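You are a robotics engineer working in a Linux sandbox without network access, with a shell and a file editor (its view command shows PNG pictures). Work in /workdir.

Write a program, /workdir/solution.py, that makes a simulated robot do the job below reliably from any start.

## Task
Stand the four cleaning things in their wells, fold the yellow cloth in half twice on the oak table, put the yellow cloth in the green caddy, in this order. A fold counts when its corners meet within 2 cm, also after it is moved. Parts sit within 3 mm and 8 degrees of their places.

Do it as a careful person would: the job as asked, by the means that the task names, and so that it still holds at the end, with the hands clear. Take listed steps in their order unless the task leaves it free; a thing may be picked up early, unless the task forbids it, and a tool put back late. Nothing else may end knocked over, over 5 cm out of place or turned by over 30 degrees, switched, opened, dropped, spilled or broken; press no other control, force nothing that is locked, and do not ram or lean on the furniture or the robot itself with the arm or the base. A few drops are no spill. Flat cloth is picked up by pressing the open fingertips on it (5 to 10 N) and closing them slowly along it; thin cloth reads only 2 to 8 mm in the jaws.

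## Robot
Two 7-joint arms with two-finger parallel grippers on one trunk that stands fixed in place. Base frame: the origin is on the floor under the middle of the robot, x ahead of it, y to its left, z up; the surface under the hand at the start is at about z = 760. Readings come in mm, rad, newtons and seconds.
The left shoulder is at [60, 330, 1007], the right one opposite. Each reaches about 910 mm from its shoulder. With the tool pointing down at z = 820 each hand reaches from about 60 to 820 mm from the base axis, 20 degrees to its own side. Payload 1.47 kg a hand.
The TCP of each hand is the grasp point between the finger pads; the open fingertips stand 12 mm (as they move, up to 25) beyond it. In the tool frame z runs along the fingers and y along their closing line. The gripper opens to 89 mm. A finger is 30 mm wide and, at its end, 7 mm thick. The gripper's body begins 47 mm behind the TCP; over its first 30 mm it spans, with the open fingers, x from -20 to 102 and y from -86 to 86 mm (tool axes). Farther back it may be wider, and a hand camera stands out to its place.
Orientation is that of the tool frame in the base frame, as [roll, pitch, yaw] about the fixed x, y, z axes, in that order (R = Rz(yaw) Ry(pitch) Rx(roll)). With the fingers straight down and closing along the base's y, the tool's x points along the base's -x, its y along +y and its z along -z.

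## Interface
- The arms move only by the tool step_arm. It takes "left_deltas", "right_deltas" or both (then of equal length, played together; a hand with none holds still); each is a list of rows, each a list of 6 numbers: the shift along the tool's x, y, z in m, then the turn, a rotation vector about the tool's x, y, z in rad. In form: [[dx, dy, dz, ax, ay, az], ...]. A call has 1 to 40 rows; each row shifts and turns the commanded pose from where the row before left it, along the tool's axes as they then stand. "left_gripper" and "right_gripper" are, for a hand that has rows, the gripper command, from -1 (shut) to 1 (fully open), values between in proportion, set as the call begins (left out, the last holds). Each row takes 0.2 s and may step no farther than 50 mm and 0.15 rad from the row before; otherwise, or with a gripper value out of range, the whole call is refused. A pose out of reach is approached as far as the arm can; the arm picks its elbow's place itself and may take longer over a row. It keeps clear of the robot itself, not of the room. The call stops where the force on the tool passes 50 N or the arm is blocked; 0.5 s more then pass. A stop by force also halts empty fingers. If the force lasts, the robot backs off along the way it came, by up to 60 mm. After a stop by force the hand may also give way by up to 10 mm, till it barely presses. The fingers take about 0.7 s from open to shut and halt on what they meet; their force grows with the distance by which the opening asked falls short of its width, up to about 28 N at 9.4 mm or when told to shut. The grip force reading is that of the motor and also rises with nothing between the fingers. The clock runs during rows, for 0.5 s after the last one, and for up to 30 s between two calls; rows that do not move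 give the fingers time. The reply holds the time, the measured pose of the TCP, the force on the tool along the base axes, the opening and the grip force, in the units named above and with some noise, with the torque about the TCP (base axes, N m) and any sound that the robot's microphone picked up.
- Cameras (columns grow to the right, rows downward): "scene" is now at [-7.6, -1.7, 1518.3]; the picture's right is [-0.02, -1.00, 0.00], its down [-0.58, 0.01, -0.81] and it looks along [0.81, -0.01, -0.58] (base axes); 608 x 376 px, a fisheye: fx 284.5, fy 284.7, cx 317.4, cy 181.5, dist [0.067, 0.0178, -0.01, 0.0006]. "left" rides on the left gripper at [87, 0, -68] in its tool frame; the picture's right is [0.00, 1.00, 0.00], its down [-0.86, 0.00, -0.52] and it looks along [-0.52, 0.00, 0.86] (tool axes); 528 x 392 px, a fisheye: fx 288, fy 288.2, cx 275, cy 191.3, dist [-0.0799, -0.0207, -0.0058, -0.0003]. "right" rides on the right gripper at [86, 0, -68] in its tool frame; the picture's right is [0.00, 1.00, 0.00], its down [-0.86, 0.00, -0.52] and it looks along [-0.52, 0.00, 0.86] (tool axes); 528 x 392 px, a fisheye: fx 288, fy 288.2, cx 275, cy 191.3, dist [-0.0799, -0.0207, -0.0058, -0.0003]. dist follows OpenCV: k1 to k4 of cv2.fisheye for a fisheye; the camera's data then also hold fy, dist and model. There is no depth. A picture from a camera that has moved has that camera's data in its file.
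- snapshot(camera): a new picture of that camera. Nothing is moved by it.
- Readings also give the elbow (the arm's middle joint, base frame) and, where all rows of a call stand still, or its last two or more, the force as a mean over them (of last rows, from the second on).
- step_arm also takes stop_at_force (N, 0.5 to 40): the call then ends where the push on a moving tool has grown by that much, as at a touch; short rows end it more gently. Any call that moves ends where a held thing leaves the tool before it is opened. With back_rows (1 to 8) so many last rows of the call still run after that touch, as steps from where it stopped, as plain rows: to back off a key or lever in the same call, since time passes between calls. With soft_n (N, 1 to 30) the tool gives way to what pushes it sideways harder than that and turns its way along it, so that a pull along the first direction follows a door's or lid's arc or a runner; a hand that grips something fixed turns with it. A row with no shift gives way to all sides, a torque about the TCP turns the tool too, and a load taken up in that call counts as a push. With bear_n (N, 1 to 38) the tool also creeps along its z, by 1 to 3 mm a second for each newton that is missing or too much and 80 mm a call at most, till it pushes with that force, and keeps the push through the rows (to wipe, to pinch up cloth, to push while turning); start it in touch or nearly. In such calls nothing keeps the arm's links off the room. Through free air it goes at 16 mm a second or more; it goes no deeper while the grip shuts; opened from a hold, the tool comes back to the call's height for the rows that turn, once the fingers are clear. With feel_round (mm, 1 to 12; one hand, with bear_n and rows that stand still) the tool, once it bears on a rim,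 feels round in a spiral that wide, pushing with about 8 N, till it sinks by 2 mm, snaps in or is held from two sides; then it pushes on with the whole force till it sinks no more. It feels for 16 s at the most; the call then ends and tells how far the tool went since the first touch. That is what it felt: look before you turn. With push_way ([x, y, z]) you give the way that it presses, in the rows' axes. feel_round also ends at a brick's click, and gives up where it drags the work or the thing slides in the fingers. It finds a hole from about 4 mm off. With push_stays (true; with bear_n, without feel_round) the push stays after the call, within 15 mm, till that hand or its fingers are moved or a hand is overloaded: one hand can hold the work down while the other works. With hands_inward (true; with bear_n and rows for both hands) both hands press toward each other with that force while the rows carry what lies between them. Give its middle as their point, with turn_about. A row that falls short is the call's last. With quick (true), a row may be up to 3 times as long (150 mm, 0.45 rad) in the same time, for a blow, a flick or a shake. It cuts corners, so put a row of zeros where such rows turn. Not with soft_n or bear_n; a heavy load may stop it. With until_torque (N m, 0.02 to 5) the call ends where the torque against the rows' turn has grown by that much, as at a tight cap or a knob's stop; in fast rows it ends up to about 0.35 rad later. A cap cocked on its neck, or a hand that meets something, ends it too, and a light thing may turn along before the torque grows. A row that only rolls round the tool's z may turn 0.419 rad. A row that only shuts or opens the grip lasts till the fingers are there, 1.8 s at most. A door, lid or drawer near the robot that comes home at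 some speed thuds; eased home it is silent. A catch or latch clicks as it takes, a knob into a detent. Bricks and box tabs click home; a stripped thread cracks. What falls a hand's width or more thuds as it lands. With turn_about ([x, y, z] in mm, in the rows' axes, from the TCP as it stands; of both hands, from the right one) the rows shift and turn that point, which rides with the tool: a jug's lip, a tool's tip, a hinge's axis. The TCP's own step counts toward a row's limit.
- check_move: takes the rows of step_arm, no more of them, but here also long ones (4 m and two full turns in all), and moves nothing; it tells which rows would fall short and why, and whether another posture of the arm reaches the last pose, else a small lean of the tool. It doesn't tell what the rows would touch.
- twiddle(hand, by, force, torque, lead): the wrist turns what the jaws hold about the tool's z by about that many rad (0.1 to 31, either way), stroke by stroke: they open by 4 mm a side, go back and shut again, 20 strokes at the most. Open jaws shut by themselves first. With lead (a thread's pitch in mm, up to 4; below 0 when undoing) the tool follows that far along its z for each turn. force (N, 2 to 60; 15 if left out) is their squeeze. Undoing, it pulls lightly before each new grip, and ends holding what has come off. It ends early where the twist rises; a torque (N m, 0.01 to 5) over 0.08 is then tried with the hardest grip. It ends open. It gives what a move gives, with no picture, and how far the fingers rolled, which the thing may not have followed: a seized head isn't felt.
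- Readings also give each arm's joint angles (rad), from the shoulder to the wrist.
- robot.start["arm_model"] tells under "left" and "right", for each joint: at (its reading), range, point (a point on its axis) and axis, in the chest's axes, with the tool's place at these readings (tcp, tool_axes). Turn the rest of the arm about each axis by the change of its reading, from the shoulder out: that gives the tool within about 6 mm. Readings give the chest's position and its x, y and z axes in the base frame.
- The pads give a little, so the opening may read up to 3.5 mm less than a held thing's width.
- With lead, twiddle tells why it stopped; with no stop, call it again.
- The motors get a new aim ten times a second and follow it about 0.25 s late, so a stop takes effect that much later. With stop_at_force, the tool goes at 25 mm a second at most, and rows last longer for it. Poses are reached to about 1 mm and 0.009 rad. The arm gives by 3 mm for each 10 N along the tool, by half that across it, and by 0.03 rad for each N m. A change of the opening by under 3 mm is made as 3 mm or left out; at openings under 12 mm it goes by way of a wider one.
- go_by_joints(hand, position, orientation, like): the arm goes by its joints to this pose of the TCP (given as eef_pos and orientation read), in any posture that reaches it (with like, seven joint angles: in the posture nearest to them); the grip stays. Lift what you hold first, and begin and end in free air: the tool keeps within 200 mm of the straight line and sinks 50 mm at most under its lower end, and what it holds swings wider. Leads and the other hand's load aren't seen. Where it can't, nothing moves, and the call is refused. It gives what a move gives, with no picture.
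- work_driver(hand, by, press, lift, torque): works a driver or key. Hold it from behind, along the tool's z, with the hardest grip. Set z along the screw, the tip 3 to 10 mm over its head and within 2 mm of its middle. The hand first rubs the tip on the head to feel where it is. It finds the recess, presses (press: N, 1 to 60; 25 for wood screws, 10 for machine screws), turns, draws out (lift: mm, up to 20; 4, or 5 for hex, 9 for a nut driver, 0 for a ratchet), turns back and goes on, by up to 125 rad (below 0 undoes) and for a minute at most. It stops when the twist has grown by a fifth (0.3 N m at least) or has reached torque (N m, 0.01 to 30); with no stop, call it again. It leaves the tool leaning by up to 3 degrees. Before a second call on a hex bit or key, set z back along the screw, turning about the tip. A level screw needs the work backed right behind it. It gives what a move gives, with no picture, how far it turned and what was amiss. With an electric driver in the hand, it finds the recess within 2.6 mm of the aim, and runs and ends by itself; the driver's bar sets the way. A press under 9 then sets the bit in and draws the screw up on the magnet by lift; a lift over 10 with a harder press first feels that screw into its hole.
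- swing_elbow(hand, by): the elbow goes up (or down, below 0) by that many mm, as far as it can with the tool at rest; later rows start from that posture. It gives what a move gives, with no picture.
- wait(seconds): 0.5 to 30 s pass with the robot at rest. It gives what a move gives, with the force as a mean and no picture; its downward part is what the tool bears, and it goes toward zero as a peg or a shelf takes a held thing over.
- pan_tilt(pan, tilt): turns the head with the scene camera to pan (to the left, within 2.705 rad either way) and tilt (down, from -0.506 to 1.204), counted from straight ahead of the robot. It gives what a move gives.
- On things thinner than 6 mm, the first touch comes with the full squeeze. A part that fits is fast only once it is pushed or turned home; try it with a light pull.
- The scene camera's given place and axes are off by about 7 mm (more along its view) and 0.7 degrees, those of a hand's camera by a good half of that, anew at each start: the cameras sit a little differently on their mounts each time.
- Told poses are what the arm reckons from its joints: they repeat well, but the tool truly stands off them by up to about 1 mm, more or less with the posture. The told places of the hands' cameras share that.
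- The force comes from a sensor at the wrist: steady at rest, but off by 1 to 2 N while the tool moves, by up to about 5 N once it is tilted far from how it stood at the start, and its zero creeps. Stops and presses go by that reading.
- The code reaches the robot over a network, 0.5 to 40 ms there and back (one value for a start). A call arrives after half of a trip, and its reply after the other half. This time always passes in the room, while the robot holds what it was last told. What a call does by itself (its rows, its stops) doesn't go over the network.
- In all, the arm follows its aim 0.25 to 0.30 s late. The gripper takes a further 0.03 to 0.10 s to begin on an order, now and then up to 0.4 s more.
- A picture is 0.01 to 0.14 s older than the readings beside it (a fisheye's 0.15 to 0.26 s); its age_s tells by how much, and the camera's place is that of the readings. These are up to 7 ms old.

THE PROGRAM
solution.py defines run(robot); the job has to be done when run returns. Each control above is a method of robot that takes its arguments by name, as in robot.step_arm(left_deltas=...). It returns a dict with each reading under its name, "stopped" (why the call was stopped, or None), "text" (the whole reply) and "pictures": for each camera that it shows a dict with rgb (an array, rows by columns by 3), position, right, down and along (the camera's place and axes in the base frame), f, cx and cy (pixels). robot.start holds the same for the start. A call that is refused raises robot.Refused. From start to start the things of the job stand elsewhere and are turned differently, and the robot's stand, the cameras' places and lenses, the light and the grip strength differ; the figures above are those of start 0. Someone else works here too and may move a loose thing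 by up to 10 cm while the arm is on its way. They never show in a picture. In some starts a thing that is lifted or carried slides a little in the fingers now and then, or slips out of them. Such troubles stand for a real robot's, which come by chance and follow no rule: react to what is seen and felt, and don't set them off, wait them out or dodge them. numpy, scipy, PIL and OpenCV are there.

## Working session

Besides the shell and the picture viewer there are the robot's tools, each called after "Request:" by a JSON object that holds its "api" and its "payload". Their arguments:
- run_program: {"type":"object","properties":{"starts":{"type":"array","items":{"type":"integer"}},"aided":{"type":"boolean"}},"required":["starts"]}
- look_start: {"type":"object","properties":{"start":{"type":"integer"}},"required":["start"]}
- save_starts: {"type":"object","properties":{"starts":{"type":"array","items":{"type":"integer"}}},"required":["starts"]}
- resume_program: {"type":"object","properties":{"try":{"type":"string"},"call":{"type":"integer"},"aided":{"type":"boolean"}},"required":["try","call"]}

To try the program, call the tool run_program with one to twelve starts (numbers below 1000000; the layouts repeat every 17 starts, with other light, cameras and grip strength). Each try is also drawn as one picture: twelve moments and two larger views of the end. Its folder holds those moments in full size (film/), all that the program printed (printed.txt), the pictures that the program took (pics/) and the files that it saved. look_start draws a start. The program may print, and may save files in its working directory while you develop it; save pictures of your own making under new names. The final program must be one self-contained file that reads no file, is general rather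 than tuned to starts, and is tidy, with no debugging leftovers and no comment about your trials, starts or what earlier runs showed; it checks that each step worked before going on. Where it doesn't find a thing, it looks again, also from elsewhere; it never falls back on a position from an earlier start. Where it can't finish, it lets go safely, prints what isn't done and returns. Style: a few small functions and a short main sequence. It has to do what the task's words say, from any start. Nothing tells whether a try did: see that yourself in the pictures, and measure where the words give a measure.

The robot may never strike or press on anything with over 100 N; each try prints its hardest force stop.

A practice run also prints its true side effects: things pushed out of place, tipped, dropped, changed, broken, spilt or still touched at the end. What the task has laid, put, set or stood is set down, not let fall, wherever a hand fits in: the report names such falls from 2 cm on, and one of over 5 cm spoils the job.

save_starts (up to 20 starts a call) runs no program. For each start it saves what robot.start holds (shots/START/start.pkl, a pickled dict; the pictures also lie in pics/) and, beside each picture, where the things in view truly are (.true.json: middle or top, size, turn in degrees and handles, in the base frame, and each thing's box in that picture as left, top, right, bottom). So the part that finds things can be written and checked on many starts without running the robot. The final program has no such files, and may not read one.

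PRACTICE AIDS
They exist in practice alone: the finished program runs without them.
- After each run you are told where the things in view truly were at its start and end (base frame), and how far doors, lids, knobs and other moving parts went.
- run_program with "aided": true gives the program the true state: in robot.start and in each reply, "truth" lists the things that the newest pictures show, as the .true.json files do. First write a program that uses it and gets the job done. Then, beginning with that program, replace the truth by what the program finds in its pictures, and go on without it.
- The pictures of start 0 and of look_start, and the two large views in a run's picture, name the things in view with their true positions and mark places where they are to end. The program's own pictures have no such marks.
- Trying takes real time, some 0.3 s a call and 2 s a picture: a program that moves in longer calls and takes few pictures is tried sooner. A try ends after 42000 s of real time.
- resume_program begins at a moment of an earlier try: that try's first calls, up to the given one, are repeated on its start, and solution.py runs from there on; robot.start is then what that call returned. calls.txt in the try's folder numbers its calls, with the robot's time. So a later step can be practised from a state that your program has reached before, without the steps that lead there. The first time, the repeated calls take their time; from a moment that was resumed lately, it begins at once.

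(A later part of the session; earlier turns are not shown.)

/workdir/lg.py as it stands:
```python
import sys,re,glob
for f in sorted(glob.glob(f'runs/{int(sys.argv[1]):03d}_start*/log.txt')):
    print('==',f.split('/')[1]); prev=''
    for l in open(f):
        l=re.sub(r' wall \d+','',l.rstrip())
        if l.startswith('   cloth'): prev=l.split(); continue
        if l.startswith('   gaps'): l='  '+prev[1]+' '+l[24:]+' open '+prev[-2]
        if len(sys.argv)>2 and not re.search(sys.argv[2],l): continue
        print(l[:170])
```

Request:
{"api": "run_program", "payload": {"starts": [0,1,2,4,5,6,7,8,10,12,13,15], "aided": true}}

```text
start 0: the program ran to its end; ended at 34 s after 18 calls; force stops 0; side effects: cc cloth is still touched; picture: runs/017_start0/film.png
truly, at the start (base frame, mm): green caddy middle [556.0, 246.0, 773.0], turned -87.0 degrees; screen spray middle [718.0, 230.0, 818.0], turned 180.0 degrees; alcohol bottle middle [601.0, 478.0, 805.0], turned -126.0 degrees; swab tube middle [761.0, 455.0, 804.0], turned 131.0 degrees; lens brush middle [615.0, 419.0, 805.0], turned -114.0 degrees; yellow cloth middle [586.0, -190.0, 775.0], its own corners [[614.0, -122.0, 767.0], [551.0, -170.0, 761.0], [543.0, -313.0, 761.0], [700.0, -167.0, 762.0]], 27% lying open; green caddy top [557.0, 217.0, 764.0], turned -87.0 degrees; fan tester switch middle [755.0, 58.0, 788.0], turned to -9.0 degrees (shut -9.0, open 9.0); fan tester middle [791.0, 50.0, 776.0], turned -90.0 degrees; mains connector middle [765.0, 173.0, 767.0], turned 0.0 degrees; fan tester battery middle [832.0, 50.0, 771.0], turned -90.0 degrees
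truly, at the end (base frame, mm): green caddy middle [556.0, 246.0, 773.0], turned -87.0 degrees; alcohol bottle middle [601.0, 478.0, 805.0], turned -126.0 degrees; swab tube middle [761.0, 455.0, 804.0], turned 131.0 degrees; lens brush middle [615.0, 419.0, 805.0], turned -114.0 degrees; yellow cloth middle [561.0, -232.0, 783.0], its own corners [[551.0, -107.0, 763.0], [498.0, -164.0, 761.0], [620.0, -344.0, 786.0], [689.0, -220.0, 762.0]], 32% lying open; green caddy top [557.0, 217.0, 764.0], turned -87.0 degrees; parts dish middle [765.0, -490.0, 770.0], turned -90.0 degrees; base cover middle [891.0, -269.0, 800.0], turned -94.0 degrees; power brick middle [891.0, -275.0, 780.0], turned -94.0 degrees; cross screwdriver middle [953.0, -161.0, 773.0], turned -29.0 degrees; fan tester middle [791.0, 50.0, 776.0], turned -90.0 degrees; fan tester battery middle [832.0, 50.0, 771.0], turned -90.0 degrees; blower rotor middle [977.0, -298.0, 772.0], turned to 0.0 degrees (shut 0.0, open 360.0); large blower middle [979.0, -293.0, 773.0], turned -93.0 degrees; quiet fan middle [969.0, -74.0, 765.0], turned 93.0 degrees; quiet fan rotor middle [972.0, -76.0, 765.0], turned to 0.0 degrees (shut 0.0, open 360.0)
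truly, parts that move: fan tester switch turns from -9 (shut) to 9 (open) degrees: -9 at the start, -9 to -9 on the way, -9 at the end; current dial turns from 0 (shut) to 240 (open) degrees: -0 at the start, -0 to -0 on the way, -0 at the end; blower rotor turns from 0 (shut) to 360 (open) degrees: 0 at the start, 0 to 0 on the way, 0 at the end; quiet fan rotor turns from 0 (shut) to 360 (open) degrees: 0 at the start, 0 to 0 on the way, 0 at the end

start 1: the program ran to its end; ended at 200 s after 127 calls; force stops 0; side effects: none; picture: runs/017_start1/film.png
truly, at the start (base frame, mm): green caddy middle [561.0, 137.0, 773.0], turned 74.0 degrees; screen spray middle [745.0, 388.0, 818.0], turned -130.0 degrees; alcohol bottle middle [471.0, 366.0, 805.0], turned 39.0 degrees; swab tube middle [521.0, 478.0, 804.0], turned 45.0 degrees; lens brush middle [592.0, 329.0, 805.0], turned -108.0 degrees; yellow cloth middle [640.0, -189.0, 777.0], its own corners [[630.0, -119.0, 775.0], [603.0, -195.0, 761.0], [634.0, -328.0, 761.0], [720.0, -107.0, 761.0]], 31% lying open; green caddy top [569.0, 165.0, 764.0], turned 74.0 degrees; fan tester switch middle [755.0, 58.0, 788.0], turned to -9.0 degrees (shut -9.0, open 9.0); fan tester middle [791.0, 50.0, 776.0], turned -90.0 degrees
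truly, at the end (base frame, mm): green caddy middle [561.0, 137.0, 773.0], turned 74.0 degrees; screen spray middle [745.0, 388.0, 818.0], turned -130.0 degrees; alcohol bottle middle [471.0, 366.0, 805.0], turned 39.0 degrees; swab tube middle [521.0, 478.0, 804.0], turned 45.0 degrees; lens brush middle [592.0, 329.0, 805.0], turned -108.0 degrees; yellow cloth middle [667.0, -191.0, 764.0], its own corners [[550.0, -42.0, 761.0], [551.0, -331.0, 762.0], [778.0, -323.0, 761.0], [766.0, -50.0, 761.0]], 71% lying open; oak table top [970.0, -320.0, 760.0], turned -90.0 degrees; green caddy top [569.0, 165.0, 764.0], turned 74.0 degrees; fan tester switch middle [755.0, 58.0, 788.0], turned to -9.0 degrees (shut -9.0, open 9.0); fan tester middle [791.0, 50.0, 776.0], turned -90.0 degrees; fan tester battery middle [832.0, 50.0, 771.0], turned -90.0 degrees; mains connector middle [765.0, 173.0, 767.0], turned 0.0 degrees; case screw middle [859.0, -343.0, 802.0], turned -62.0 degrees; base cover middle [891.0, -269.0, 800.0], turned -94.0 degrees; current dial middle [877.0, 123.0, 825.0], turned to -0.0 degrees (shut 0.0, open 240.0); parts dish middle [765.0, -490.0, 770.0], turned -90.0 degrees
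truly, parts that move: fan tester switch turns from -9 (shut) to 9 (open) degrees: -9 at the start, -9 to -9 on the way, -9 at the end; blower rotor turns from 0 (shut) to 360 (open) degrees: 0 at the start, 0 to 0 on the way, 0 at the end; current dial turns from 0 (shut) to 240 (open) degrees: -0 at the start, -0 to -0 on the way, -0 at the end

start 2: the program ran to its end; ended at 38 s after 18 calls; force stops 0; side effects: cc cloth is still touched; picture: runs/017_start2/film.png
truly, at the start (base frame, mm): green caddy middle [591.0, 18.0, 773.0], turned -105.0 degrees; screen spray middle [544.0, 333.0, 818.0], turned 149.0 degrees; alcohol bottle middle [539.0, 224.0, 805.0], turned -149.0 degrees; swab tube middle [726.0, 286.0, 804.0], turned 84.0 degrees; lens brush middle [788.0, 270.0, 805.0], turned -53.0 degrees; yellow cloth middle [547.0, -363.0, 775.0], its own corners [[544.0, -278.0, 767.0], [511.0, -359.0, 761.0], [529.0, -490.0, 761.0], [638.0, -295.0, 761.0]], 29% lying open; green caddy top [584.0, -10.0, 764.0], turned -105.0 degrees
truly, at the end (base frame, mm): green caddy middle [591.0, 18.0, 773.0], turned -105.0 degrees; screen spray middle [544.0, 333.0, 818.0], turned 149.0 degrees; swab tube middle [726.0, 286.0, 804.0], turned 84.0 degrees; lens brush middle [788.0, 270.0, 805.0], turned -53.0 degrees; yellow cloth middle [559.0, -360.0, 779.0], its own corners [[547.0, -235.0, 761.0], [499.0, -298.0, 761.0], [597.0, -477.0, 792.0], [668.0, -316.0, 761.0]], 31% lying open; green caddy top [584.0, -10.0, 764.0], turned -105.0 degrees; parts dish middle [765.0, -640.0, 770.0], turned -90.0 degrees; fan tester switch middle [755.0, -92.0, 788.0], turned to -9.0 degrees (shut -9.0, open 9.0); fan tester middle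 [790.0, -100.0, 776.0], turned -90.0 degrees; base cover middle [891.0, -419.0, 800.0], turned -94.0 degrees; power brick middle [891.0, -425.0, 780.0], turned -94.0 degrees; cross screwdriver middle [953.0, -311.0, 773.0], turned -29.0 degrees; fan tester battery middle [832.0, -100.0, 771.0], turned -90.0 degrees; quiet fan middle [969.0, -224.0, 765.0], turned 93.0 degrees; quiet fan rotor middle [972.0, -226.0, 765.0], turned to 0.0 degrees (shut 0.0, open 360.0); current dial middle [877.0, -27.0, 825.0], turned to -0.0 degrees (shut 0.0, open 240.0)
truly, parts that move: fan tester switch turns from -9 (shut) to 9 (open) degrees: -9 at the start, -9 to -9 on the way, -9 at the end; current dial turns from 0 (shut) to 240 (open) degrees: -0 at the start, -0 to -0 on the way, -0 at the end; blower rotor turns from 0 (shut) to 360 (open) degrees: 0 at the start, 0 to 0 on the way, 0 at the end; quiet fan rotor turns from 0 (shut) to 360 (open) degrees: 0 at the start, 0 to 0 on the way, 0 at the end

start 4: the program ran to its end; ended at 199 s after 124 calls; force stops 0; side effects: none; picture: runs/017_start4/film.png
truly, at the start (base frame, mm): green caddy middle [454.0, 161.0, 773.0], turned -90.0 degrees; screen spray middle [701.0, 235.0, 818.0], turned 43.0 degrees; alcohol bottle middle [397.0, 371.0, 805.0], turned -63.0 degrees; swab tube middle [456.0, 377.0, 804.0], turned -136.0 degrees; lens brush middle [696.0, 388.0, 805.0], turned -99.0 degrees; yellow cloth middle [473.0, -270.0, 777.0], its own corners [[504.0, -208.0, 761.0], [432.0, -256.0, 761.0], [405.0, -385.0, 761.0], [579.0, -250.0, 761.0]], 27% lying open; green caddy top [454.0, 132.0, 764.0], turned -90.0 degrees; mains connector middle [665.0, 123.0, 767.0], turned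 0.0 degrees; fan tester switch middle [655.0, 8.0, 788.0], turned to -9.0 degrees (shut -9.0, open 9.0); fan tester middle [690.0, 0.0, 776.0], turned -90.0 degrees; load switch middle [779.0, 131.0, 818.0], turned to -9.0 degrees (shut -9.0, open 9.0)
truly, at the end (base frame, mm): green caddy middle [454.0, 161.0, 773.0], turned -90.0 degrees; screen spray middle [701.0, 235.0, 818.0], turned 43.0 degrees; alcohol bottle middle [397.0, 371.0, 805.0], turned -63.0 degrees; swab tube middle [456.0, 377.0, 804.0], turned -136.0 degrees; lens brush middle [696.0, 388.0, 805.0], turned -99.0 degrees; yellow cloth middle [607.0, -185.0, 763.0], its own corners [[486.0, -36.0, 762.0], [484.0, -321.0, 762.0], [686.0, -335.0, 763.0], [698.0, -49.0, 761.0]], 70% lying open; green caddy top [454.0, 132.0, 764.0], turned -90.0 degrees; fan tester switch middle [655.0, 8.0, 788.0], turned to -9.0 degrees (shut -9.0, open 9.0); fan tester middle [690.0, 0.0, 776.0], turned -90.0 degrees; mains connector middle [665.0, 123.0, 767.0], turned 0.0 degrees; fan tester battery middle [732.0, 0.0, 771.0], turned -90.0 degrees; case screw middle [768.0, -242.0, 802.0], turned -31.0 degrees; current dial middle [777.0, 73.0, 825.0], turned to -0.0 degrees (shut 0.0, open 240.0); base cover middle [791.0, -319.0, 800.0], turned -94.0 degrees; load switch middle [779.0, 131.0, 818.0], turned to -9.0 degrees (shut -9.0, open 9.0); power brick middle [791.0, -325.0, 780.0], turned -94.0 degrees
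truly, parts that move: fan tester switch turns from -9 (shut) to 9 (open) degrees: -9 at the start, -9 to -9 on the way, -9 at the end; load switch turns from -9 (shut) to 9 (open) degrees: -9 at the start, -9 to -9 on the way, -9 at the end; current dial turns from 0 (shut) to 240 (open) degrees: -0 at the start, -0 to -0 on the way, -0 at the end; blower rotor turns from 0 (shut) to 360 (open) degrees: 0 at the start, 0 to 0 on the way, 0 at the end

start 5: the program ran to its end; ended at 50 s after 24 calls; force stops 0; side effects: cc cloth is still touched; picture: runs/017_start5/film.png
truly, at the start (base frame, mm): green caddy middle [532.0, 247.0, 773.0], turned -172.0 degrees; screen spray middle [577.0, 442.0, 818.0], turned 170.0 degrees; alcohol bottle middle [724.0, 472.0, 805.0], turned -3.0 degrees; swab tube middle [482.0, 467.0, 804.0], turned 84.0 degrees; lens brush middle [716.0, 394.0, 805.0], turned -84.0 degrees; yellow cloth middle [547.0, -99.0, 777.0], its own corners [[581.0, -36.0, 768.0], [516.0, -81.0, 761.0], [515.0, -222.0, 761.0], [649.0, -79.0, 762.0]], 25% lying open; green caddy top [503.0, 243.0, 764.0], turned -172.0 degrees; fan tester switch middle [705.0, 58.0, 788.0], turned to -9.0 degrees (shut -9.0, open 9.0); fan tester middle [741.0, 50.0, 776.0], turned -90.0 degrees; mains connector middle [715.0, 173.0, 767.0], turned 0.0 degrees; fan tester battery middle [782.0, 50.0, 771.0], turned -90.0 degrees; current dial middle [827.0, 123.0, 825.0], turned to -0.0 degrees (shut 0.0, open 240.0)
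truly, at the end (base frame, mm): green caddy middle [532.0, 247.0, 773.0], turned -172.0 degrees; screen spray middle [577.0, 442.0, 818.0], turned 170.0 degrees; alcohol bottle middle [724.0, 472.0, 805.0], turned -3.0 degrees; swab tube middle [482.0, 467.0, 804.0], turned 84.0 degrees; lens brush middle [716.0, 394.0, 805.0], turned -84.0 degrees; yellow cloth middle [591.0, -224.0, 781.0], its own corners [[551.0, -90.0, 761.0], [518.0, -152.0, 761.0], [636.0, -339.0, 794.0], [717.0, -208.0, 761.0]], 33% lying open; base cover middle [841.0, -269.0, 800.0], turned -94.0 degrees; parts dish middle [715.0, -490.0, 770.0], turned -90.0 degrees; power brick middle [841.0, -275.0, 780.0], turned -94.0 degrees; cross screwdriver middle [903.0, -161.0, 773.0], turned -29.0 degrees; fan tester middle [741.0, 50.0, 776.0], turned -90.0 degrees; fan tester battery middle [782.0, 50.0, 771.0], turned -90.0 degrees; quiet fan middle [919.0, -74.0, 765.0], turned 93.0 degrees; blower rotor middle [927.0, -298.0, 772.0], turned to 0.0 degrees (shut 0.0, open 360.0); quiet fan rotor middle [922.0, -76.0, 765.0], turned to 0.0 degrees (shut 0.0, open 360.0); large blower middle [929.0, -293.0, 773.0], turned -93.0 degrees
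truly, parts that move: fan tester switch turns from -9 (shut) to 9 (open) degrees: -9 at the start, -9 to -9 on the way, -9 at the end; current dial turns from 0 (shut) to 240 (open) degrees: -0 at the start, -0 to -0 on the way, -0 at the end; blower rotor turns from 0 (shut) to 360 (open) degrees: 0 at the start, 0 to 0 on the way, 0 at the end; quiet fan rotor turns from 0 (shut) to 360 (open) degrees: 0 at the start, 0 to 0 on the way, 0 at the end

start 6: the program ran to its end; ended at 176 s after 118 calls; force stops 0; side effects: none; picture: runs/017_start6/film.png
truly, at the start (base frame, mm): green caddy middle [534.0, 80.0, 773.0], turned -98.0 degrees; screen spray middle [402.0, 386.0, 818.0], turned -33.0 degrees; alcohol bottle middle [500.0, 369.0, 805.0], turned 42.0 degrees; swab tube middle [550.0, 303.0, 804.0], turned 35.0 degrees; lens brush middle [695.0, 321.0, 805.0], turned -124.0 degrees; yellow cloth middle [468.0, -270.0, 774.0], its own corners [[474.0, -204.0, 768.0], [436.0, -270.0, 761.0], [483.0, -402.0, 761.0], [534.0, -187.0, 761.0]], 27% lying open; green caddy top [529.0, 51.0, 764.0], turned -98.0 degrees; fan tester switch middle [705.0, -42.0, 788.0], turned to -9.0 degrees (shut -9.0, open 9.0); fan tester middle [740.0, -50.0, 776.0], turned -90.0 degrees; mains connector middle [715.0, 74.0, 767.0], turned 0.0 degrees; fan tester battery middle [782.0, -50.0, 771.0], turned -90.0 degrees; current dial middle [827.0, 23.0, 825.0], turned to -0.0 degrees (shut 0.0, open 240.0)
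truly, at the end (base frame, mm): green caddy middle [534.0, 80.0, 773.0], turned -98.0 degrees; screen spray middle [402.0, 386.0, 818.0], turned -33.0 degrees; alcohol bottle middle [500.0, 369.0, 805.0], turned 42.0 degrees; swab tube middle [550.0, 303.0, 804.0], turned 35.0 degrees; lens brush middle [695.0, 321.0, 805.0], turned -124.0 degrees; yellow cloth middle [634.0, -231.0, 764.0], its own corners [[481.0, -116.0, 762.0], [564.0, -396.0, 762.0], [730.0, -369.0, 763.0], [704.0, -82.0, 763.0]], 69% lying open; green caddy top [529.0, 51.0, 764.0], turned -98.0 degrees; fan tester switch middle [705.0, -42.0, 788.0], turned to -9.0 degrees (shut -9.0, open 9.0); fan tester middle [741.0, -50.0, 776.0], turned -90.0 degrees; mains connector middle [715.0, 74.0, 767.0], turned 0.0 degrees; fan tester battery middle [782.0, -50.0, 771.0], turned -90.0 degrees; current dial middle [827.0, 23.0, 825.0], turned to -0.0 degrees (shut 0.0, open 240.0); base cover middle [841.0, -368.0, 800.0], turned -94.0 degrees; load switch middle [829.0, 81.0, 818.0], turned to -9.0 degrees (shut -9.0, open 9.0); power brick middle [841.0, -374.0, 780.0], turned -94.0 degrees; cross screwdriver middle [903.0, -260.0, 773.0], turned -29.0 degrees
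truly, parts that move: fan tester switch turns from -9 (shut) to 9 (open) degrees: -9 at the start, -9 to -9 on the way, -9 at the end; current dial turns from 0 (shut) to 240 (open) degrees: -0 at the start, -0 to -0 on the way, -0 at the end; blower rotor turns from 0 (shut) to 360 (open) degrees: 0 at the start, 0 to 0 on the way, 0 at the end; quiet fan rotor turns from 0 (shut) to 360 (open) degrees: 0 at the start, 0 to 0 on the way, 0 at the end; load switch turns from -9 (shut) to 9 (open) degrees: -9 at the start, -9 to -9 on the way, -9 at the end

start 7: the program ran to its end; ended at 65 s after 42 calls; force stops 0; side effects: none; picture: runs/017_start7/film.png
truly, at the start (base frame, mm): green caddy middle [597.0, 51.0, 773.0], turned -94.0 degrees; screen spray middle [697.0, 237.0, 818.0], turned 176.0 degrees; alcohol bottle middle [568.0, 318.0, 805.0], turned 33.0 degrees; swab tube middle [778.0, 268.0, 804.0], turned -141.0 degrees; lens brush middle [610.0, 215.0, 805.0], turned -107.0 degrees; yellow cloth middle [598.0, -306.0, 774.0], its own corners [[617.0, -236.0, 761.0], [557.0, -301.0, 761.0], [596.0, -440.0, 761.0], [692.0, -270.0, 761.0]], 25% lying open; green caddy top [595.0, 22.0, 764.0], turned -94.0 degrees
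truly, at the end (base frame, mm): green caddy middle [597.0, 51.0, 773.0], turned -94.0 degrees; screen spray middle [697.0, 237.0, 818.0], turned 176.0 degrees; alcohol bottle middle [568.0, 318.0, 805.0], turned 33.0 degrees; swab tube middle [778.0, 268.0, 804.0], turned -141.0 degrees; lens brush middle [610.0, 215.0, 805.0], turned -107.0 degrees; yellow cloth middle [602.0, -308.0, 772.0], its own corners [[618.0, -232.0, 761.0], [555.0, -290.0, 761.0], [601.0, -443.0, 761.0], [716.0, -308.0, 761.0]], 26% lying open; green caddy top [595.0, 22.0, 764.0], turned -94.0 degrees; parts dish middle [765.0, -590.0, 770.0], turned -90.0 degrees; base cover middle [891.0, -369.0, 800.0], turned -94.0 degrees; power brick middle [891.0, -375.0, 780.0], turned -94.0 degrees; cross screwdriver middle [953.0, -261.0, 773.0], turned -29.0 degrees; fan tester switch middle [755.0, -42.0, 788.0], turned to -9.0 degrees (shut -9.0, open 9.0); fan tester middle [790.0, -50.0, 776.0], turned -90.0 degrees; large blower middle [979.0, -393.0, 773.0], turned -93.0 degrees; fan tester battery middle [832.0, -50.0, 771.0], turned -90.0 degrees; grey power brick middle [630.0, -815.0, 777.0], turned -94.0 degrees
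truly, parts that move: fan tester switch turns from -9 (shut) to 9 (open) degrees: -9 at the start, -9 to -9 on the way, -9 at the end

start 8: the program ran to its end; ended at 71 s after 44 calls; force stops 0; side effects: none; picture: runs/017_start8/film.png
truly, at the start (base frame, mm): green caddy middle [640.0, 100.0, 773.0], turned -86.0 degrees; screen spray middle [625.0, 379.0, 818.0], turned 126.0 degrees; alcohol bottle middle [735.0, 457.0, 805.0], turned -103.0 degrees; swab tube middle [537.0, 500.0, 804.0], turned 22.0 degrees; lens brush middle [742.0, 324.0, 805.0], turned -67.0 degrees; yellow cloth middle [684.0, -161.0, 776.0], its own corners [[696.0, -92.0, 765.0], [648.0, -161.0, 761.0], [686.0, -289.0, 767.0], [781.0, -112.0, 761.0]], 25% lying open; green caddy top [642.0, 71.0, 764.0], turned -86.0 degrees
truly, at the end (base frame, mm): green caddy middle [640.0, 100.0, 773.0], turned -86.0 degrees; screen spray middle [625.0, 379.0, 818.0], turned 126.0 degrees; alcohol bottle middle [735.0, 457.0, 805.0], turned -103.0 degrees; swab tube middle [537.0, 500.0, 804.0], turned 22.0 degrees; lens brush middle [742.0, 324.0, 805.0], turned -67.0 degrees; yellow cloth middle [607.0, -130.0, 771.0], its own corners [[594.0, -61.0, 761.0], [562.0, -136.0, 761.0], [669.0, -253.0, 761.0], [702.0, -49.0, 761.0]], 30% lying open; green caddy top [642.0, 71.0, 764.0], turned -86.0 degrees; fan tester switch middle [805.0, 58.0, 788.0], turned to -9.0 degrees (shut -9.0, open 9.0); base cover middle [941.0, -269.0, 800.0], turned -94.0 degrees; power brick middle [941.0, -275.0, 780.0], turned -94.0 degrees; fan tester middle [841.0, 50.0, 776.0], turned -90.0 degrees; cross screwdriver middle [1003.0, -161.0, 773.0], turned -29.0 degrees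; parts dish middle [815.0, -490.0, 770.0], turned -90.0 degrees; quiet fan middle [1019.0, -74.0, 765.0], turned 93.0 degrees; large blower middle [1029.0, -293.0, 773.0], turned -93.0 degrees; mains connector middle [815.0, 173.0, 767.0], turned 0.0 degrees
truly, parts that move: fan tester switch turns from -9 (shut) to 9 (open) degrees: -9 at the start, -9 to -9 on the way, -9 at the end; current dial turns from 0 (shut) to 240 (open) degrees: -0 at the start, -0 to -0 on the way, -0 at the end; blower rotor turns from 0 (shut) to 360 (open) degrees: 0 at the start, 0 to 0 on the way, 0 at the end

start 10: the program ran to its end; ended at 194 s after 126 calls; force stops 0; side effects: none; picture: runs/017_start10/film.png
truly, at the start (base frame, mm): green caddy middle [552.0, 147.0, 773.0], turned -91.0 degrees; screen spray middle [729.0, 434.0, 818.0], turned 142.0 degrees; alcohol bottle middle [712.0, 151.0, 805.0], turned 37.0 degrees; swab tube middle [567.0, 341.0, 804.0], turned -79.0 degrees; lens brush middle [691.0, 222.0, 805.0], turned -98.0 degrees; yellow cloth middle [577.0, -186.0, 776.0], its own corners [[580.0, -130.0, 769.0], [535.0, -189.0, 761.0], [580.0, -310.0, 761.0], [661.0, -107.0, 761.0]], 27% lying open; green caddy top [551.0, 118.0, 764.0], turned -91.0 degrees; fan tester switch middle [755.0, 8.0, 788.0], turned to -9.0 degrees (shut -9.0, open 9.0); fan tester middle [790.0, 0.0, 776.0], turned -90.0 degrees
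truly, at the end (base frame, mm): green caddy middle [552.0, 147.0, 773.0], turned -91.0 degrees; screen spray middle [729.0, 434.0, 818.0], turned 142.0 degrees; alcohol bottle middle [712.0, 151.0, 805.0], turned 37.0 degrees; swab tube middle [567.0, 341.0, 804.0], turned -79.0 degrees; lens brush middle [691.0, 222.0, 805.0], turned -98.0 degrees; yellow cloth middle [662.0, -187.0, 763.0], its own corners [[532.0, -54.0, 761.0], [561.0, -339.0, 762.0], [768.0, -319.0, 765.0], [695.0, -33.0, 764.0]], 65% lying open; green caddy top [551.0, 118.0, 764.0], turned -91.0 degrees; fan tester switch middle [755.0, 8.0, 788.0], turned to -9.0 degrees (shut -9.0, open 9.0); fan tester middle [790.0, 0.0, 776.0], turned -90.0 degrees; mains connector middle [765.0, 123.0, 767.0], turned 0.0 degrees; fan tester battery middle [832.0, 0.0, 771.0], turned -90.0 degrees; current dial middle [877.0, 73.0, 825.0], turned to -0.0 degrees (shut 0.0, open 240.0); base cover middle [891.0, -319.0, 800.0], turned -94.0 degrees; load switch middle [879.0, 131.0, 818.0], turned to -9.0 degrees (shut -9.0, open 9.0); power brick middle [891.0, -325.0, 780.0], turned -94.0 degrees; load tester middle [914.0, 100.0, 789.0], turned -90.0 degrees
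truly, parts that move: fan tester switch turns from -9 (shut) to 9 (open) degrees: -9 at the start, -9 to -9 on the way, -9 at the end; current dial turns from 0 (shut) to 240 (open) degrees: -0 at the start, -0 to -0 on the way, -0 at the end; blower rotor turns from 0 (shut) to 360 (open) degrees: 0 at the start, 0 to 0 on the way, 0 at the end; load switch turns from -9 (shut) to 9 (open) degrees: -9 at the start, -9 to -9 on the way, -9 at the end; quiet fan rotor turns from 0 (shut) to 360 (open) degrees: 0 at the start, 0 to 0 on the way, 0 at the end

start 12: the program ran to its end; ended at 37 s after 19 calls; force stops 0; side effects: cc cloth is still touched; picture: runs/017_start12/film.png
truly, at the start (base frame, mm): green caddy middle [568.0, -21.0, 773.0], turned -81.0 degrees; screen spray middle [751.0, 321.0, 818.0], turned 107.0 degrees; alcohol bottle middle [546.0, 352.0, 805.0], turned 34.0 degrees; swab tube middle [536.0, 206.0, 804.0], turned 127.0 degrees; lens brush middle [669.0, 215.0, 805.0], turned -100.0 degrees; yellow cloth middle [608.0, -329.0, 776.0], its own corners [[602.0, -260.0, 770.0], [571.0, -327.0, 761.0], [608.0, -451.0, 764.0], [700.0, -263.0, 761.0]], 27% lying open; green caddy top [573.0, -50.0, 764.0], turned -81.0 degrees; fan tester switch middle [755.0, -42.0, 788.0], turned to -9.0 degrees (shut -9.0, open 9.0)
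truly, at the end (base frame, mm): green caddy middle [568.0, -21.0, 773.0], turned -81.0 degrees; screen spray middle [751.0, 321.0, 818.0], turned 107.0 degrees; alcohol bottle middle [546.0, 352.0, 805.0], turned 34.0 degrees; yellow cloth middle [562.0, -350.0, 781.0], its own corners [[537.0, -249.0, 761.0], [507.0, -301.0, 761.0], [612.0, -452.0, 782.0], [682.0, -296.0, 761.0]], 30% lying open; green caddy top [573.0, -50.0, 764.0], turned -81.0 degrees; parts dish middle [765.0, -590.0, 770.0], turned -90.0 degrees; base cover middle [891.0, -369.0, 800.0], turned -94.0 degrees; power brick middle [891.0, -375.0, 780.0], turned -94.0 degrees; cross screwdriver middle [953.0, -261.0, 773.0], turned -29.0 degrees; fan tester middle [790.0, -50.0, 776.0], turned -90.0 degrees; fan tester battery middle [832.0, -50.0, 771.0], turned -90.0 degrees; quiet fan middle [969.0, -174.0, 765.0], turned 93.0 degrees; quiet fan rotor middle [972.0, -176.0, 765.0], turned to 0.0 degrees (shut 0.0, open 360.0); blower rotor middle [977.0, -398.0, 772.0], turned to 0.0 degrees (shut 0.0, open 360.0); large blower middle [979.0, -393.0, 773.0], turned -93.0 degrees; new fan wire middle [1002.0, -226.0, 762.0]
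truly, parts that move: fan tester switch turns from -9 (shut) to 9 (open) degrees: -9 at the start, -9 to -9 on the way, -9 at the end; quiet fan rotor turns from 0 (shut) to 360 (open) degrees: 0 at the start, 0 to 0 on the way, 0 at the end; blower rotor turns from 0 (shut) to 360 (open) degrees: 0 at the start, 0 to 0 on the way, 0 at the end

start 13: the program ran to its end; ended at 204 s after 124 calls; force stops 0; side effects: none; picture: runs/017_start13/film.png
truly, at the start (base frame, mm): green caddy middle [546.0, 8.0, 773.0], turned -89.0 degrees; screen spray middle [439.0, 278.0, 818.0], turned 171.0 degrees; alcohol bottle middle [774.0, 129.0, 805.0], turned 175.0 degrees; swab tube middle [584.0, 246.0, 804.0], turned 39.0 degrees; lens brush middle [687.0, 153.0, 805.0], turned -61.0 degrees; yellow cloth middle [590.0, -317.0, 776.0], its own corners [[612.0, -248.0, 761.0], [553.0, -302.0, 761.0], [550.0, -438.0, 761.0], [698.0, -287.0, 761.0]], 27% lying open; green caddy top [546.0, -21.0, 764.0], turned -89.0 degrees; fan tester switch middle [705.0, -92.0, 788.0], turned to -9.0 degrees (shut -9.0, open 9.0); fan tester middle [740.0, -100.0, 776.0], turned -90.0 degrees; mains connector middle [715.0, 23.0, 767.0], turned 0.0 degrees; fan tester battery middle [782.0, -100.0, 771.0], turned -90.0 degrees
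truly, at the end (base frame, mm): green caddy middle [546.0, 8.0, 773.0], turned -89.0 degrees; screen spray middle [439.0, 278.0, 818.0], turned 171.0 degrees; alcohol bottle middle [774.0, 129.0, 805.0], turned 175.0 degrees; swab tube middle [584.0, 246.0, 804.0], turned 39.0 degrees; lens brush middle [687.0, 153.0, 805.0], turned -61.0 degrees; yellow cloth middle [625.0, -304.0, 763.0], its own corners [[464.0, -202.0, 761.0], [560.0, -474.0, 762.0], [738.0, -424.0, 762.0], [681.0, -137.0, 762.0]], 71% lying open; green caddy top [546.0, -21.0, 764.0], turned -89.0 degrees; fan tester switch middle [705.0, -92.0, 788.0], turned to -9.0 degrees (shut -9.0, open 9.0); fan tester middle [740.0, -100.0, 776.0], turned -90.0 degrees; mains connector middle [715.0, 23.0, 767.0], turned 0.0 degrees; fan tester battery middle [782.0, -100.0, 771.0], turned -90.0 degrees; current dial middle [827.0, -27.0, 825.0], turned to -0.0 degrees (shut 0.0, open 240.0); base cover middle [841.0, -419.0, 800.0], turned -94.0 degrees; load switch middle [829.0, 31.0, 818.0], turned to -9.0 degrees (shut -9.0, open 9.0); power brick middle [841.0, -425.0, 780.0], turned -94.0 degrees; parts dish middle [715.0, -640.0, 770.0], turned -90.0 degrees
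truly, parts that move: fan tester switch turns from -9 (shut) to 9 (open) degrees: -9 at the start, -9 to -9 on the way, -9 at the end; current dial turns from 0 (shut) to 240 (open) degrees: -0 at the start, -0 to -0 on the way, -0 at the end; blower rotor turns from 0 (shut) to 360 (open) degrees: 0 at the start, 0 to 0 on the way, 0 at the end; quiet fan rotor turns from 0 (shut) to 360 (open) degrees: 0 at the start, 0 to 0 on the way, 0 at the end; load switch turns from -9 (shut) to 9 (open) degrees: -9 at the start, -9 to -9 on the way, -9 at the end

start 15: the program ran to its end; ended at 199 s after 122 calls; force stops 0; side effects: none; picture: runs/017_start15/film.png
truly, at the start (base frame, mm): green caddy middle [571.0, 46.0, 773.0], turned -87.0 degrees; screen spray middle [623.0, 341.0, 818.0], turned 77.0 degrees; alcohol bottle middle [567.0, 255.0, 805.0], turned 153.0 degrees; swab tube middle [761.0, 267.0, 804.0], turned -140.0 degrees; lens brush middle [802.0, 322.0, 805.0], turned -115.0 degrees; yellow cloth middle [579.0, -235.0, 776.0], its own corners [[555.0, -160.0, 761.0], [535.0, -248.0, 761.0], [624.0, -363.0, 761.0], [650.0, -136.0, 761.0]], 29% lying open; green caddy top [573.0, 17.0, 764.0], turned -87.0 degrees; fan tester switch middle [755.0, -42.0, 788.0], turned to -9.0 degrees (shut -9.0, open 9.0); fan tester middle [790.0, -50.0, 776.0], turned -90.0 degrees
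truly, at the end (base frame, mm): green caddy middle [571.0, 46.0, 773.0], turned -87.0 degrees; screen spray middle [623.0, 341.0, 818.0], turned 77.0 degrees; alcohol bottle middle [567.0, 255.0, 805.0], turned 153.0 degrees; swab tube middle [761.0, 267.0, 804.0], turned -140.0 degrees; yellow cloth middle [637.0, -257.0, 764.0], its own corners [[495.0, -132.0, 761.0], [548.0, -415.0, 762.0], [742.0, -390.0, 770.0], [681.0, -105.0, 763.0]], 67% lying open; oak table top [970.0, -420.0, 760.0], turned -90.0 degrees; green caddy top [573.0, 17.0, 764.0], turned -87.0 degrees; fan tester switch middle [755.0, -42.0, 788.0], turned to -9.0 degrees (shut -9.0, open 9.0); fan tester middle [790.0, -50.0, 776.0], turned -90.0 degrees; mains connector middle [765.0, 73.0, 767.0], turned 0.0 degrees; fan tester battery middle [832.0, -50.0, 771.0], turned -90.0 degrees; case screw middle [859.0, -443.0, 802.0], turned -62.0 degrees; current dial middle [877.0, 23.0, 825.0], turned to -0.0 degrees (shut 0.0, open 240.0); base cover middle [891.0, -369.0, 800.0], turned -94.0 degrees; power brick middle [891.0, -375.0, 780.0], turned -94.0 degrees; load switch middle [879.0, 81.0, 818.0], turned to -9.0 degrees (shut -9.0, open 9.0)
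truly, parts that move: fan tester switch turns from -9 (shut) to 9 (open) degrees: -9 at the start, -9 to -9 on the way, -9 at the end; current dial turns from 0 (shut) to 240 (open) degrees: -0 at the start, -0 to -0 on the way, -0 at the end; blower rotor turns from 0 (shut) to 360 (open) degrees: 0 at the start, 0 to 0 on the way, 0 at the end; load switch turns from -9 (shut) to 9 (open) degrees: -9 at the start, -9 to -9 on the way, -9 at the end
```

```bash
cd /workdir; python lg.py 17 '==|line|Fail|STOP|SHORT' | cut -c1-250
```

```text
== 017_start0
SHORT left [-0.92, -0.35, 41.25, -0.0, 0.14, -0.13]
['File "solution.py", line 241, in spread', 'File "solution.py", line 223, in hem', 'File "solution.py", line 175, in pinch', 'File "solution.py", line 149, in mv', '<run
== 017_start1
== FLAT 03 12 01 23 [230, 223, 291, 291] max 376 open 0.77 top 779.0 [[505, -33, 761], [500, -324, 762], [722, -340, 761], [734, -49, 761]] t 73.2
== legs l W 38 f 7 dl 0 w 2.9 5.6 legs 131 69 len0 230 top 784.0 z 791.6
== legs r W 38 f 7 dl 0 w 2.3 27.9 legs 127 64 len0 223 top 784.0 z 793.6
== legs l W 44 f 7 dl 4 w 2.3 27.7 legs 132 68 len0 226 top 786.0 z 791.9
== legs r W 44 f 7 dl 4 w 2.9 4.7 legs 129 61 len0 222 top 786.0 z 794.5
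== legs l W 50 f 10 dl -4 w 4.3 3.4 legs 136 63 len0 218 top 781.0 z 790.4
== legs r W 50 f 10 dl -4 w 2.0 28.3 legs 128 61 len0 224 top 781.0 z 791.9
== legs l W 32 f 10 dl 4 w 2.9 6.4 legs 133 71 len0 236 top 779.0 z 788.9
== legs r W 32 f 10 dl 4 w 0.0 22.9 legs 154 60 len0 223 top 779.0 z 790.5
SHORT left [-0.6, 0.8, -6.2, -0.0, -0.01, 0.01]
== legs l W 38 f 7 dl -4 w 2.9 7.2 legs 128 72 len0 220 top 783.0 z 791.7
== legs r W 38 f 7 dl 0 w 2.9 9.6 legs 129 66 len0 228 top 783.0 z 793.9
== legs l W 44 f 7 dl 4 w 1.3 27.5 legs 132 60 len0 213 top 785.0 z 793.3
== legs r W 44 f 7 dl 0 w 2.3 28.0 legs 130 64 len0 230 top 785.0 z 794.4
== END 03 12 01 23 [216, 227, 289, 273] max 362 open 0.71 top 786.0 [[550, -42, 761], [551, -331, 762], [778, -323, 761], [766, -50, 761]] t 193.7
== check 0 every row is in reach
== check 0.1 every row is in reach
== 017_start10
== FLAT 03 12 01 23 [210, 208, 289, 289] max 364 open 0.72 top 770.0 [[526, -33, 761], [531, -322, 762], [739, -328, 764], [736, -39, 766]] t 66.7
== legs l W 44 f 7 dl 4 w 2.9 3.9 legs 134 44 len0 210 top 782.0 z 793.3
== legs r W 44 f 7 dl 4 w 2.9 10.0 legs 129 45 len0 208 top 782.0 z 794.2
== legs l W 50 f 7 dl 0 w 2.9 3.4 legs 114 45 len0 203 top 781.0 z 793.6
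== legs r W 50 f 7 dl -4 w 2.9 7.2 legs 129 45 len0 207 top 781.0 z 793.2
== legs l W 32 f 10 dl 4 w 7.7 21.2 legs 157 16 len0 179 top 780.0 z 791.9
== legs r W 32 f 10 dl 4 w 2.9 6.7 legs 126 44 len0 208 top 780.0 z 790.7
SHORT left [-0.6, -0.3, -6.2, -0.0, -0.01, 0.0]
== legs l W 38 f 10 dl 0 w 4.3 10.3 legs 150 15 len0 179 top 788.0 z 791.2
== legs r W 38 f 10 dl -4 w 2.4 13.6 legs 127 45 len0 204 top 788.0 z 790.4
== legs l W 44 f 7 dl 4 w 6.5 17.3 legs 158 0 len0 173 top 792.0 z 794.9
== legs r W 44 f 7 dl 0 w 2.9 5.2 legs 128 45 len0 204 top 792.0 z 793.3
== legs l W 50 f 7 dl -4 w 12.0 26.0 legs 149 7 len0 169 top 784.0 z 792.2
== legs r W 50 f 7 dl -4 w 2.9 4.9 legs 127 44 len0 205 top 784.0 z 792.4
== END 03 12 01 23 [164, 208, 286, 295] max 355 open 0.65 top 775.0 [[532, -54, 761], [561, -339, 762], [768, -319, 765], [695, -33, 764]] t 188.1
== check 0 every row is in reach
== check 0.1 every row is in reach
== 017_start12
SHORT left [-0.43, -0.21, 43.35, 0.0, 0.18, -0.19]
['File "solution.py", line 241, in spread', 'File "solution.py", line 223, in hem', 'File "solution.py", line 175, in pinch', 'File "solution.py", line 149, in mv', '<run
== 017_start13
== FLAT 03 12 01 23 [225, 192, 288, 288] max 357 open 0.7 top 778.0 [[443, -169, 761], [498, -452, 762], [688, -428, 761], [666, -141, 764]] t 76.8
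== legs l W 38 f 10 dl 4 w 2.6 3.3 legs 133 64 len0 225 top 786.0 z 790.3
== legs r W 38 f 10 dl 4 w 5.9 17.8 legs 129 25 len0 192 top 786.0 z 792.0
== legs l W 44 f 10 dl 4 w 2.6 5.1 legs 134 55 len0 225 top 788.0 z 790.3
== legs r W 44 f 10 dl 4 w 3.6 28.0 legs 127 28 len0 191 top 788.0 z 791.8
== legs l W 50 f 7 dl -4 w 2.6 7.1 legs 129 73 len0 233 top 794.0 z 792.3
== legs r W 50 f 7 dl 4 w 4.3 11.9 legs 126 15 len0 190 top 794.0 z 794.9
== legs l W 32 f 7 dl 4 w 3.6 5.0 legs 153 53 len0 211 top 787.0 z 794.8
== legs r W 32 f 7 dl 0 w 5.0 4.0 legs 126 29 len0 189 top 787.0 z 794.3
== legs l W 38 f 10 dl -4 w 2.3 27.6 legs 147 58 len0 211 top 784.0 z 790.3
== legs r W 38 f 10 dl -4 w 9.9 27.5 legs 127 31 len0 187 top 784.0 z 790.5
SHORT left [-1.1, 0.7, -6.1, -0.0, -0.0, 0.0]
== legs l W 44 f 10 dl 4 w 2.3 28.2 legs 146 58 len0 227 top 783.0 z 790.2
== legs r W 44 f 10 dl 4 w 9.9 23.2 legs 128 25 len0 190 top 783.0 z 790.7
== END 03 12 01 23 [227, 185, 288, 293] max 358 open 0.71 top 779.0 [[464, -202, 761], [560, -474, 762], [738, -424, 762], [681, -137, 762]] t 197.5
== check 0 every row is in reach
== check 0.1 every row is in reach
== 017_start15
== FLAT 03 12 01 23 [214, 206, 289, 288] max 372 open 0.73 top 777.0 [[479, -118, 761], [516, -405, 762], [722, -400, 765], [693, -113, 763]] t 69.1
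== legs l W 50 f 10 dl 4 w 2.5 24.2 legs 133 44 len0 214 top 783.0 z 789.3
== legs r W 50 f 10 dl 0 w 2.9 6.7 legs 126 39 len0 206 top 783.0 z 790.1
== legs l W 32 f 10 dl 0 w 2.9 4.8 legs 132 50 len0 210 top 779.0 z 788.7
== legs r W 32 f 10 dl 4 w 2.2 23.9 legs 128 42 len0 207 top 779.0 z 790.7
SHORT left [-0.5, 0.1, -6.0, -0.0, -0.0, 0.0]
== legs l W 38 f 7 dl -4 w 2.9 4.1 legs 135 46 len0 196 top 780.0 z 791.6
== legs r W 38 f 7 dl 0 w 2.9 3.8 legs 136 28 len0 190 top 780.0 z 793.0
== legs l W 44 f 7 dl -4 w 2.9 3.2 legs 129 48 len0 209 top 783.0 z 791.8
== legs r W 44 f 7 dl -4 w 2.5 23.8 legs 135 34 len0 197 top 783.0 z 792.2
== legs l W 50 f 10 dl 0 w 5.0 5.4 legs 134 18 len0 190 top 784.0 z 790.1
== legs r W 50 f 10 dl 0 w 7.2 13.9 legs 129 30 len0 196 top 784.0 z 790.1
== legs l W 32 f 10 dl 4 w 4.3 3.4 legs 156 17 len0 185 top 783.0 z 790.0
== legs r W 32 f 10 dl -4 w 2.9 4.0 legs 126 47 len0 206 top 783.0 z 790.7
== END 03 12 01 23 [188, 196, 288, 292] max 357 open 0.67 top 781.0 [[495, -132, 761], [548, -415, 762], [742, -390, 770], [681, -105, 763]] t 192.8
== check 0 every row is in reach
== check 0.1 every row is in reach
== 017_start2
SHORT left [-0.5, 0.89, 42.95, -0.0, 0.22, -0.25]
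['File "solution.py", line 241, in spread', 'File "solution.py", line 223, in hem', 'File "solution.py", line 175, in pinch', 'File "solution.py", line 149, in mv', '<run
== 017_start4
== FLAT 03 12 01 23 [197, 200, 291, 265] max 361 open 0.66 top 779.0 [[462, -24, 762], [452, -315, 762], [651, -331, 773], [654, -66, 762]] t 61.6
== legs l W 32 f 10 dl 0 w 0.0 22.4 legs 149 52 len0 197 top 778.0 z 791.2
== legs r W 32 f 10 dl 4 w 0.0 22.4 legs 146 35 len0 200 top 778.0 z 791.6
STOPPED stopped in row 1 (left hand): the held thing left the tool; the commanded pose is now the measured one
== legs l W 38 f 10 dl 4 w 4.4 8.1 legs 134 43 len0 208 top 781.0 z 790.3
== legs r W 38 f 10 dl 0 w 2.9 2.6 legs 129 45 len0 206 top 781.0 z 791.3
== legs l W 44 f 7 dl 4 w 3.6 28.4 legs 134 44 len0 207 top 782.0 z 792.0
== legs r W 44 f 7 dl 4 w 2.9 6.5 legs 129 45 len0 207 top 782.0 z 794.4
== legs l W 50 f 7 dl 4 w 3.6 27.7 legs 134 44 len0 209 top 782.0 z 792.9
== legs r W 50 f 7 dl -4 w 2.9 6.3 legs 129 46 len0 211 top 782.0 z 793.6
== legs l W 32 f 10 dl 0 w 0.0 20.5 legs 152 47 len0 209 top 779.0 z 790.3
== legs r W 32 f 10 dl 0 w 2.9 6.6 legs 128 49 len0 209 top 779.0 z 791.0
== legs l W 38 f 10 dl 0 w 0.4 0.1 legs 153 45 len0 210 top 779.0 z 789.5
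== legs r W 38 f 10 dl 0 w 2.5 27.7 legs 129 45 len0 203 top 779.0 z 790.6
== END 03 12 01 23 [212, 202, 285, 286] max 360 open 0.7 top 780.0 [[486, -36, 762], [484, -321, 762], [686, -335, 763], [698, -49, 761]] t 192.9
== check 0 every row is in reach
== check 0.1 every row is in reach
== 017_start5
SHORT left [-0.43, 0.31, 43.95, -0.0, 0.19, -0.16]
['File "solution.py", line 241, in spread', 'File "solution.py", line 223, in hem', 'File "solution.py", line 175, in pinch', 'File "solution.py", line 149, in mv', '<run
== 017_start6
== FLAT 03 12 01 23 [197, 182, 291, 274] max 352 open 0.65 top 785.0 [[468, -81, 762], [495, -371, 762], [677, -364, 773], [665, -91, 761]] t 62.3
== legs l W 44 f 10 dl 0 w 4.8 9.7 legs 149 37 len0 197 top 796.0 z 791.1
== legs r W 44 f 10 dl 0 w 3.8 28.1 legs 125 17 len0 182 top 796.0 z 791.0
== legs l W 50 f 10 dl 0 w 9.6 24.7 legs 123 38 len0 204 top 798.0 z 789.1
== legs r W 50 f 10 dl 0 w 3.5 27.9 legs 127 13 len0 178 top 798.0 z 790.5
== legs l W 32 f 7 dl 4 w 10.2 26.6 legs 150 47 len0 204 top 794.0 z 792.1
== legs r W 32 f 7 dl 0 w 9.9 25.4 legs 130 18 len0 176 top 794.0 z 794.3
== legs l W 38 f 7 dl 0 w 3.2 28.5 legs 132 45 len0 212 top 789.0 z 792.1
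== legs r W 38 f 7 dl 0 w 7.7 23.4 legs 132 11 len0 172 top 789.0 z 793.2
== legs l W 44 f 10 dl 0 w 6.4 16.1 legs 147 42 len0 201 top 793.0 z 788.4
== legs r W 44 f 10 dl 4 w 3.8 16.4 legs 126 5 len0 176 top 793.0 z 790.8
== legs l W 50 f 10 dl -4 w 3.5 27.9 legs 135 56 len0 217 top 793.0 z 788.7
== legs r W 50 f 10 dl 0 w 4.8 17.6 legs 128 4 len0 169 top 793.0 z 789.8
== END 03 12 01 23 [226, 168, 292, 288] max 355 open 0.69 top 782.0 [[481, -116, 762], [564, -396, 762], [730, -369, 763], [704, -82, 763]] t 169.9
== check 0 every row is in reach
== check 0.1 every row is in reach
== 017_start7
['File "solution.py", line 274, in run', 'File "solution.py", line 258, in run', 'File "solution.py", line 238, in spread', 'File "solution.py", line 226, in hem', '<run_
== 017_start8
['File "solution.py", line 274, in run', 'File "solution.py", line 258, in run', 'File "solution.py", line 238, in spread', 'File "solution.py", line 226, in hem', '<run_
```

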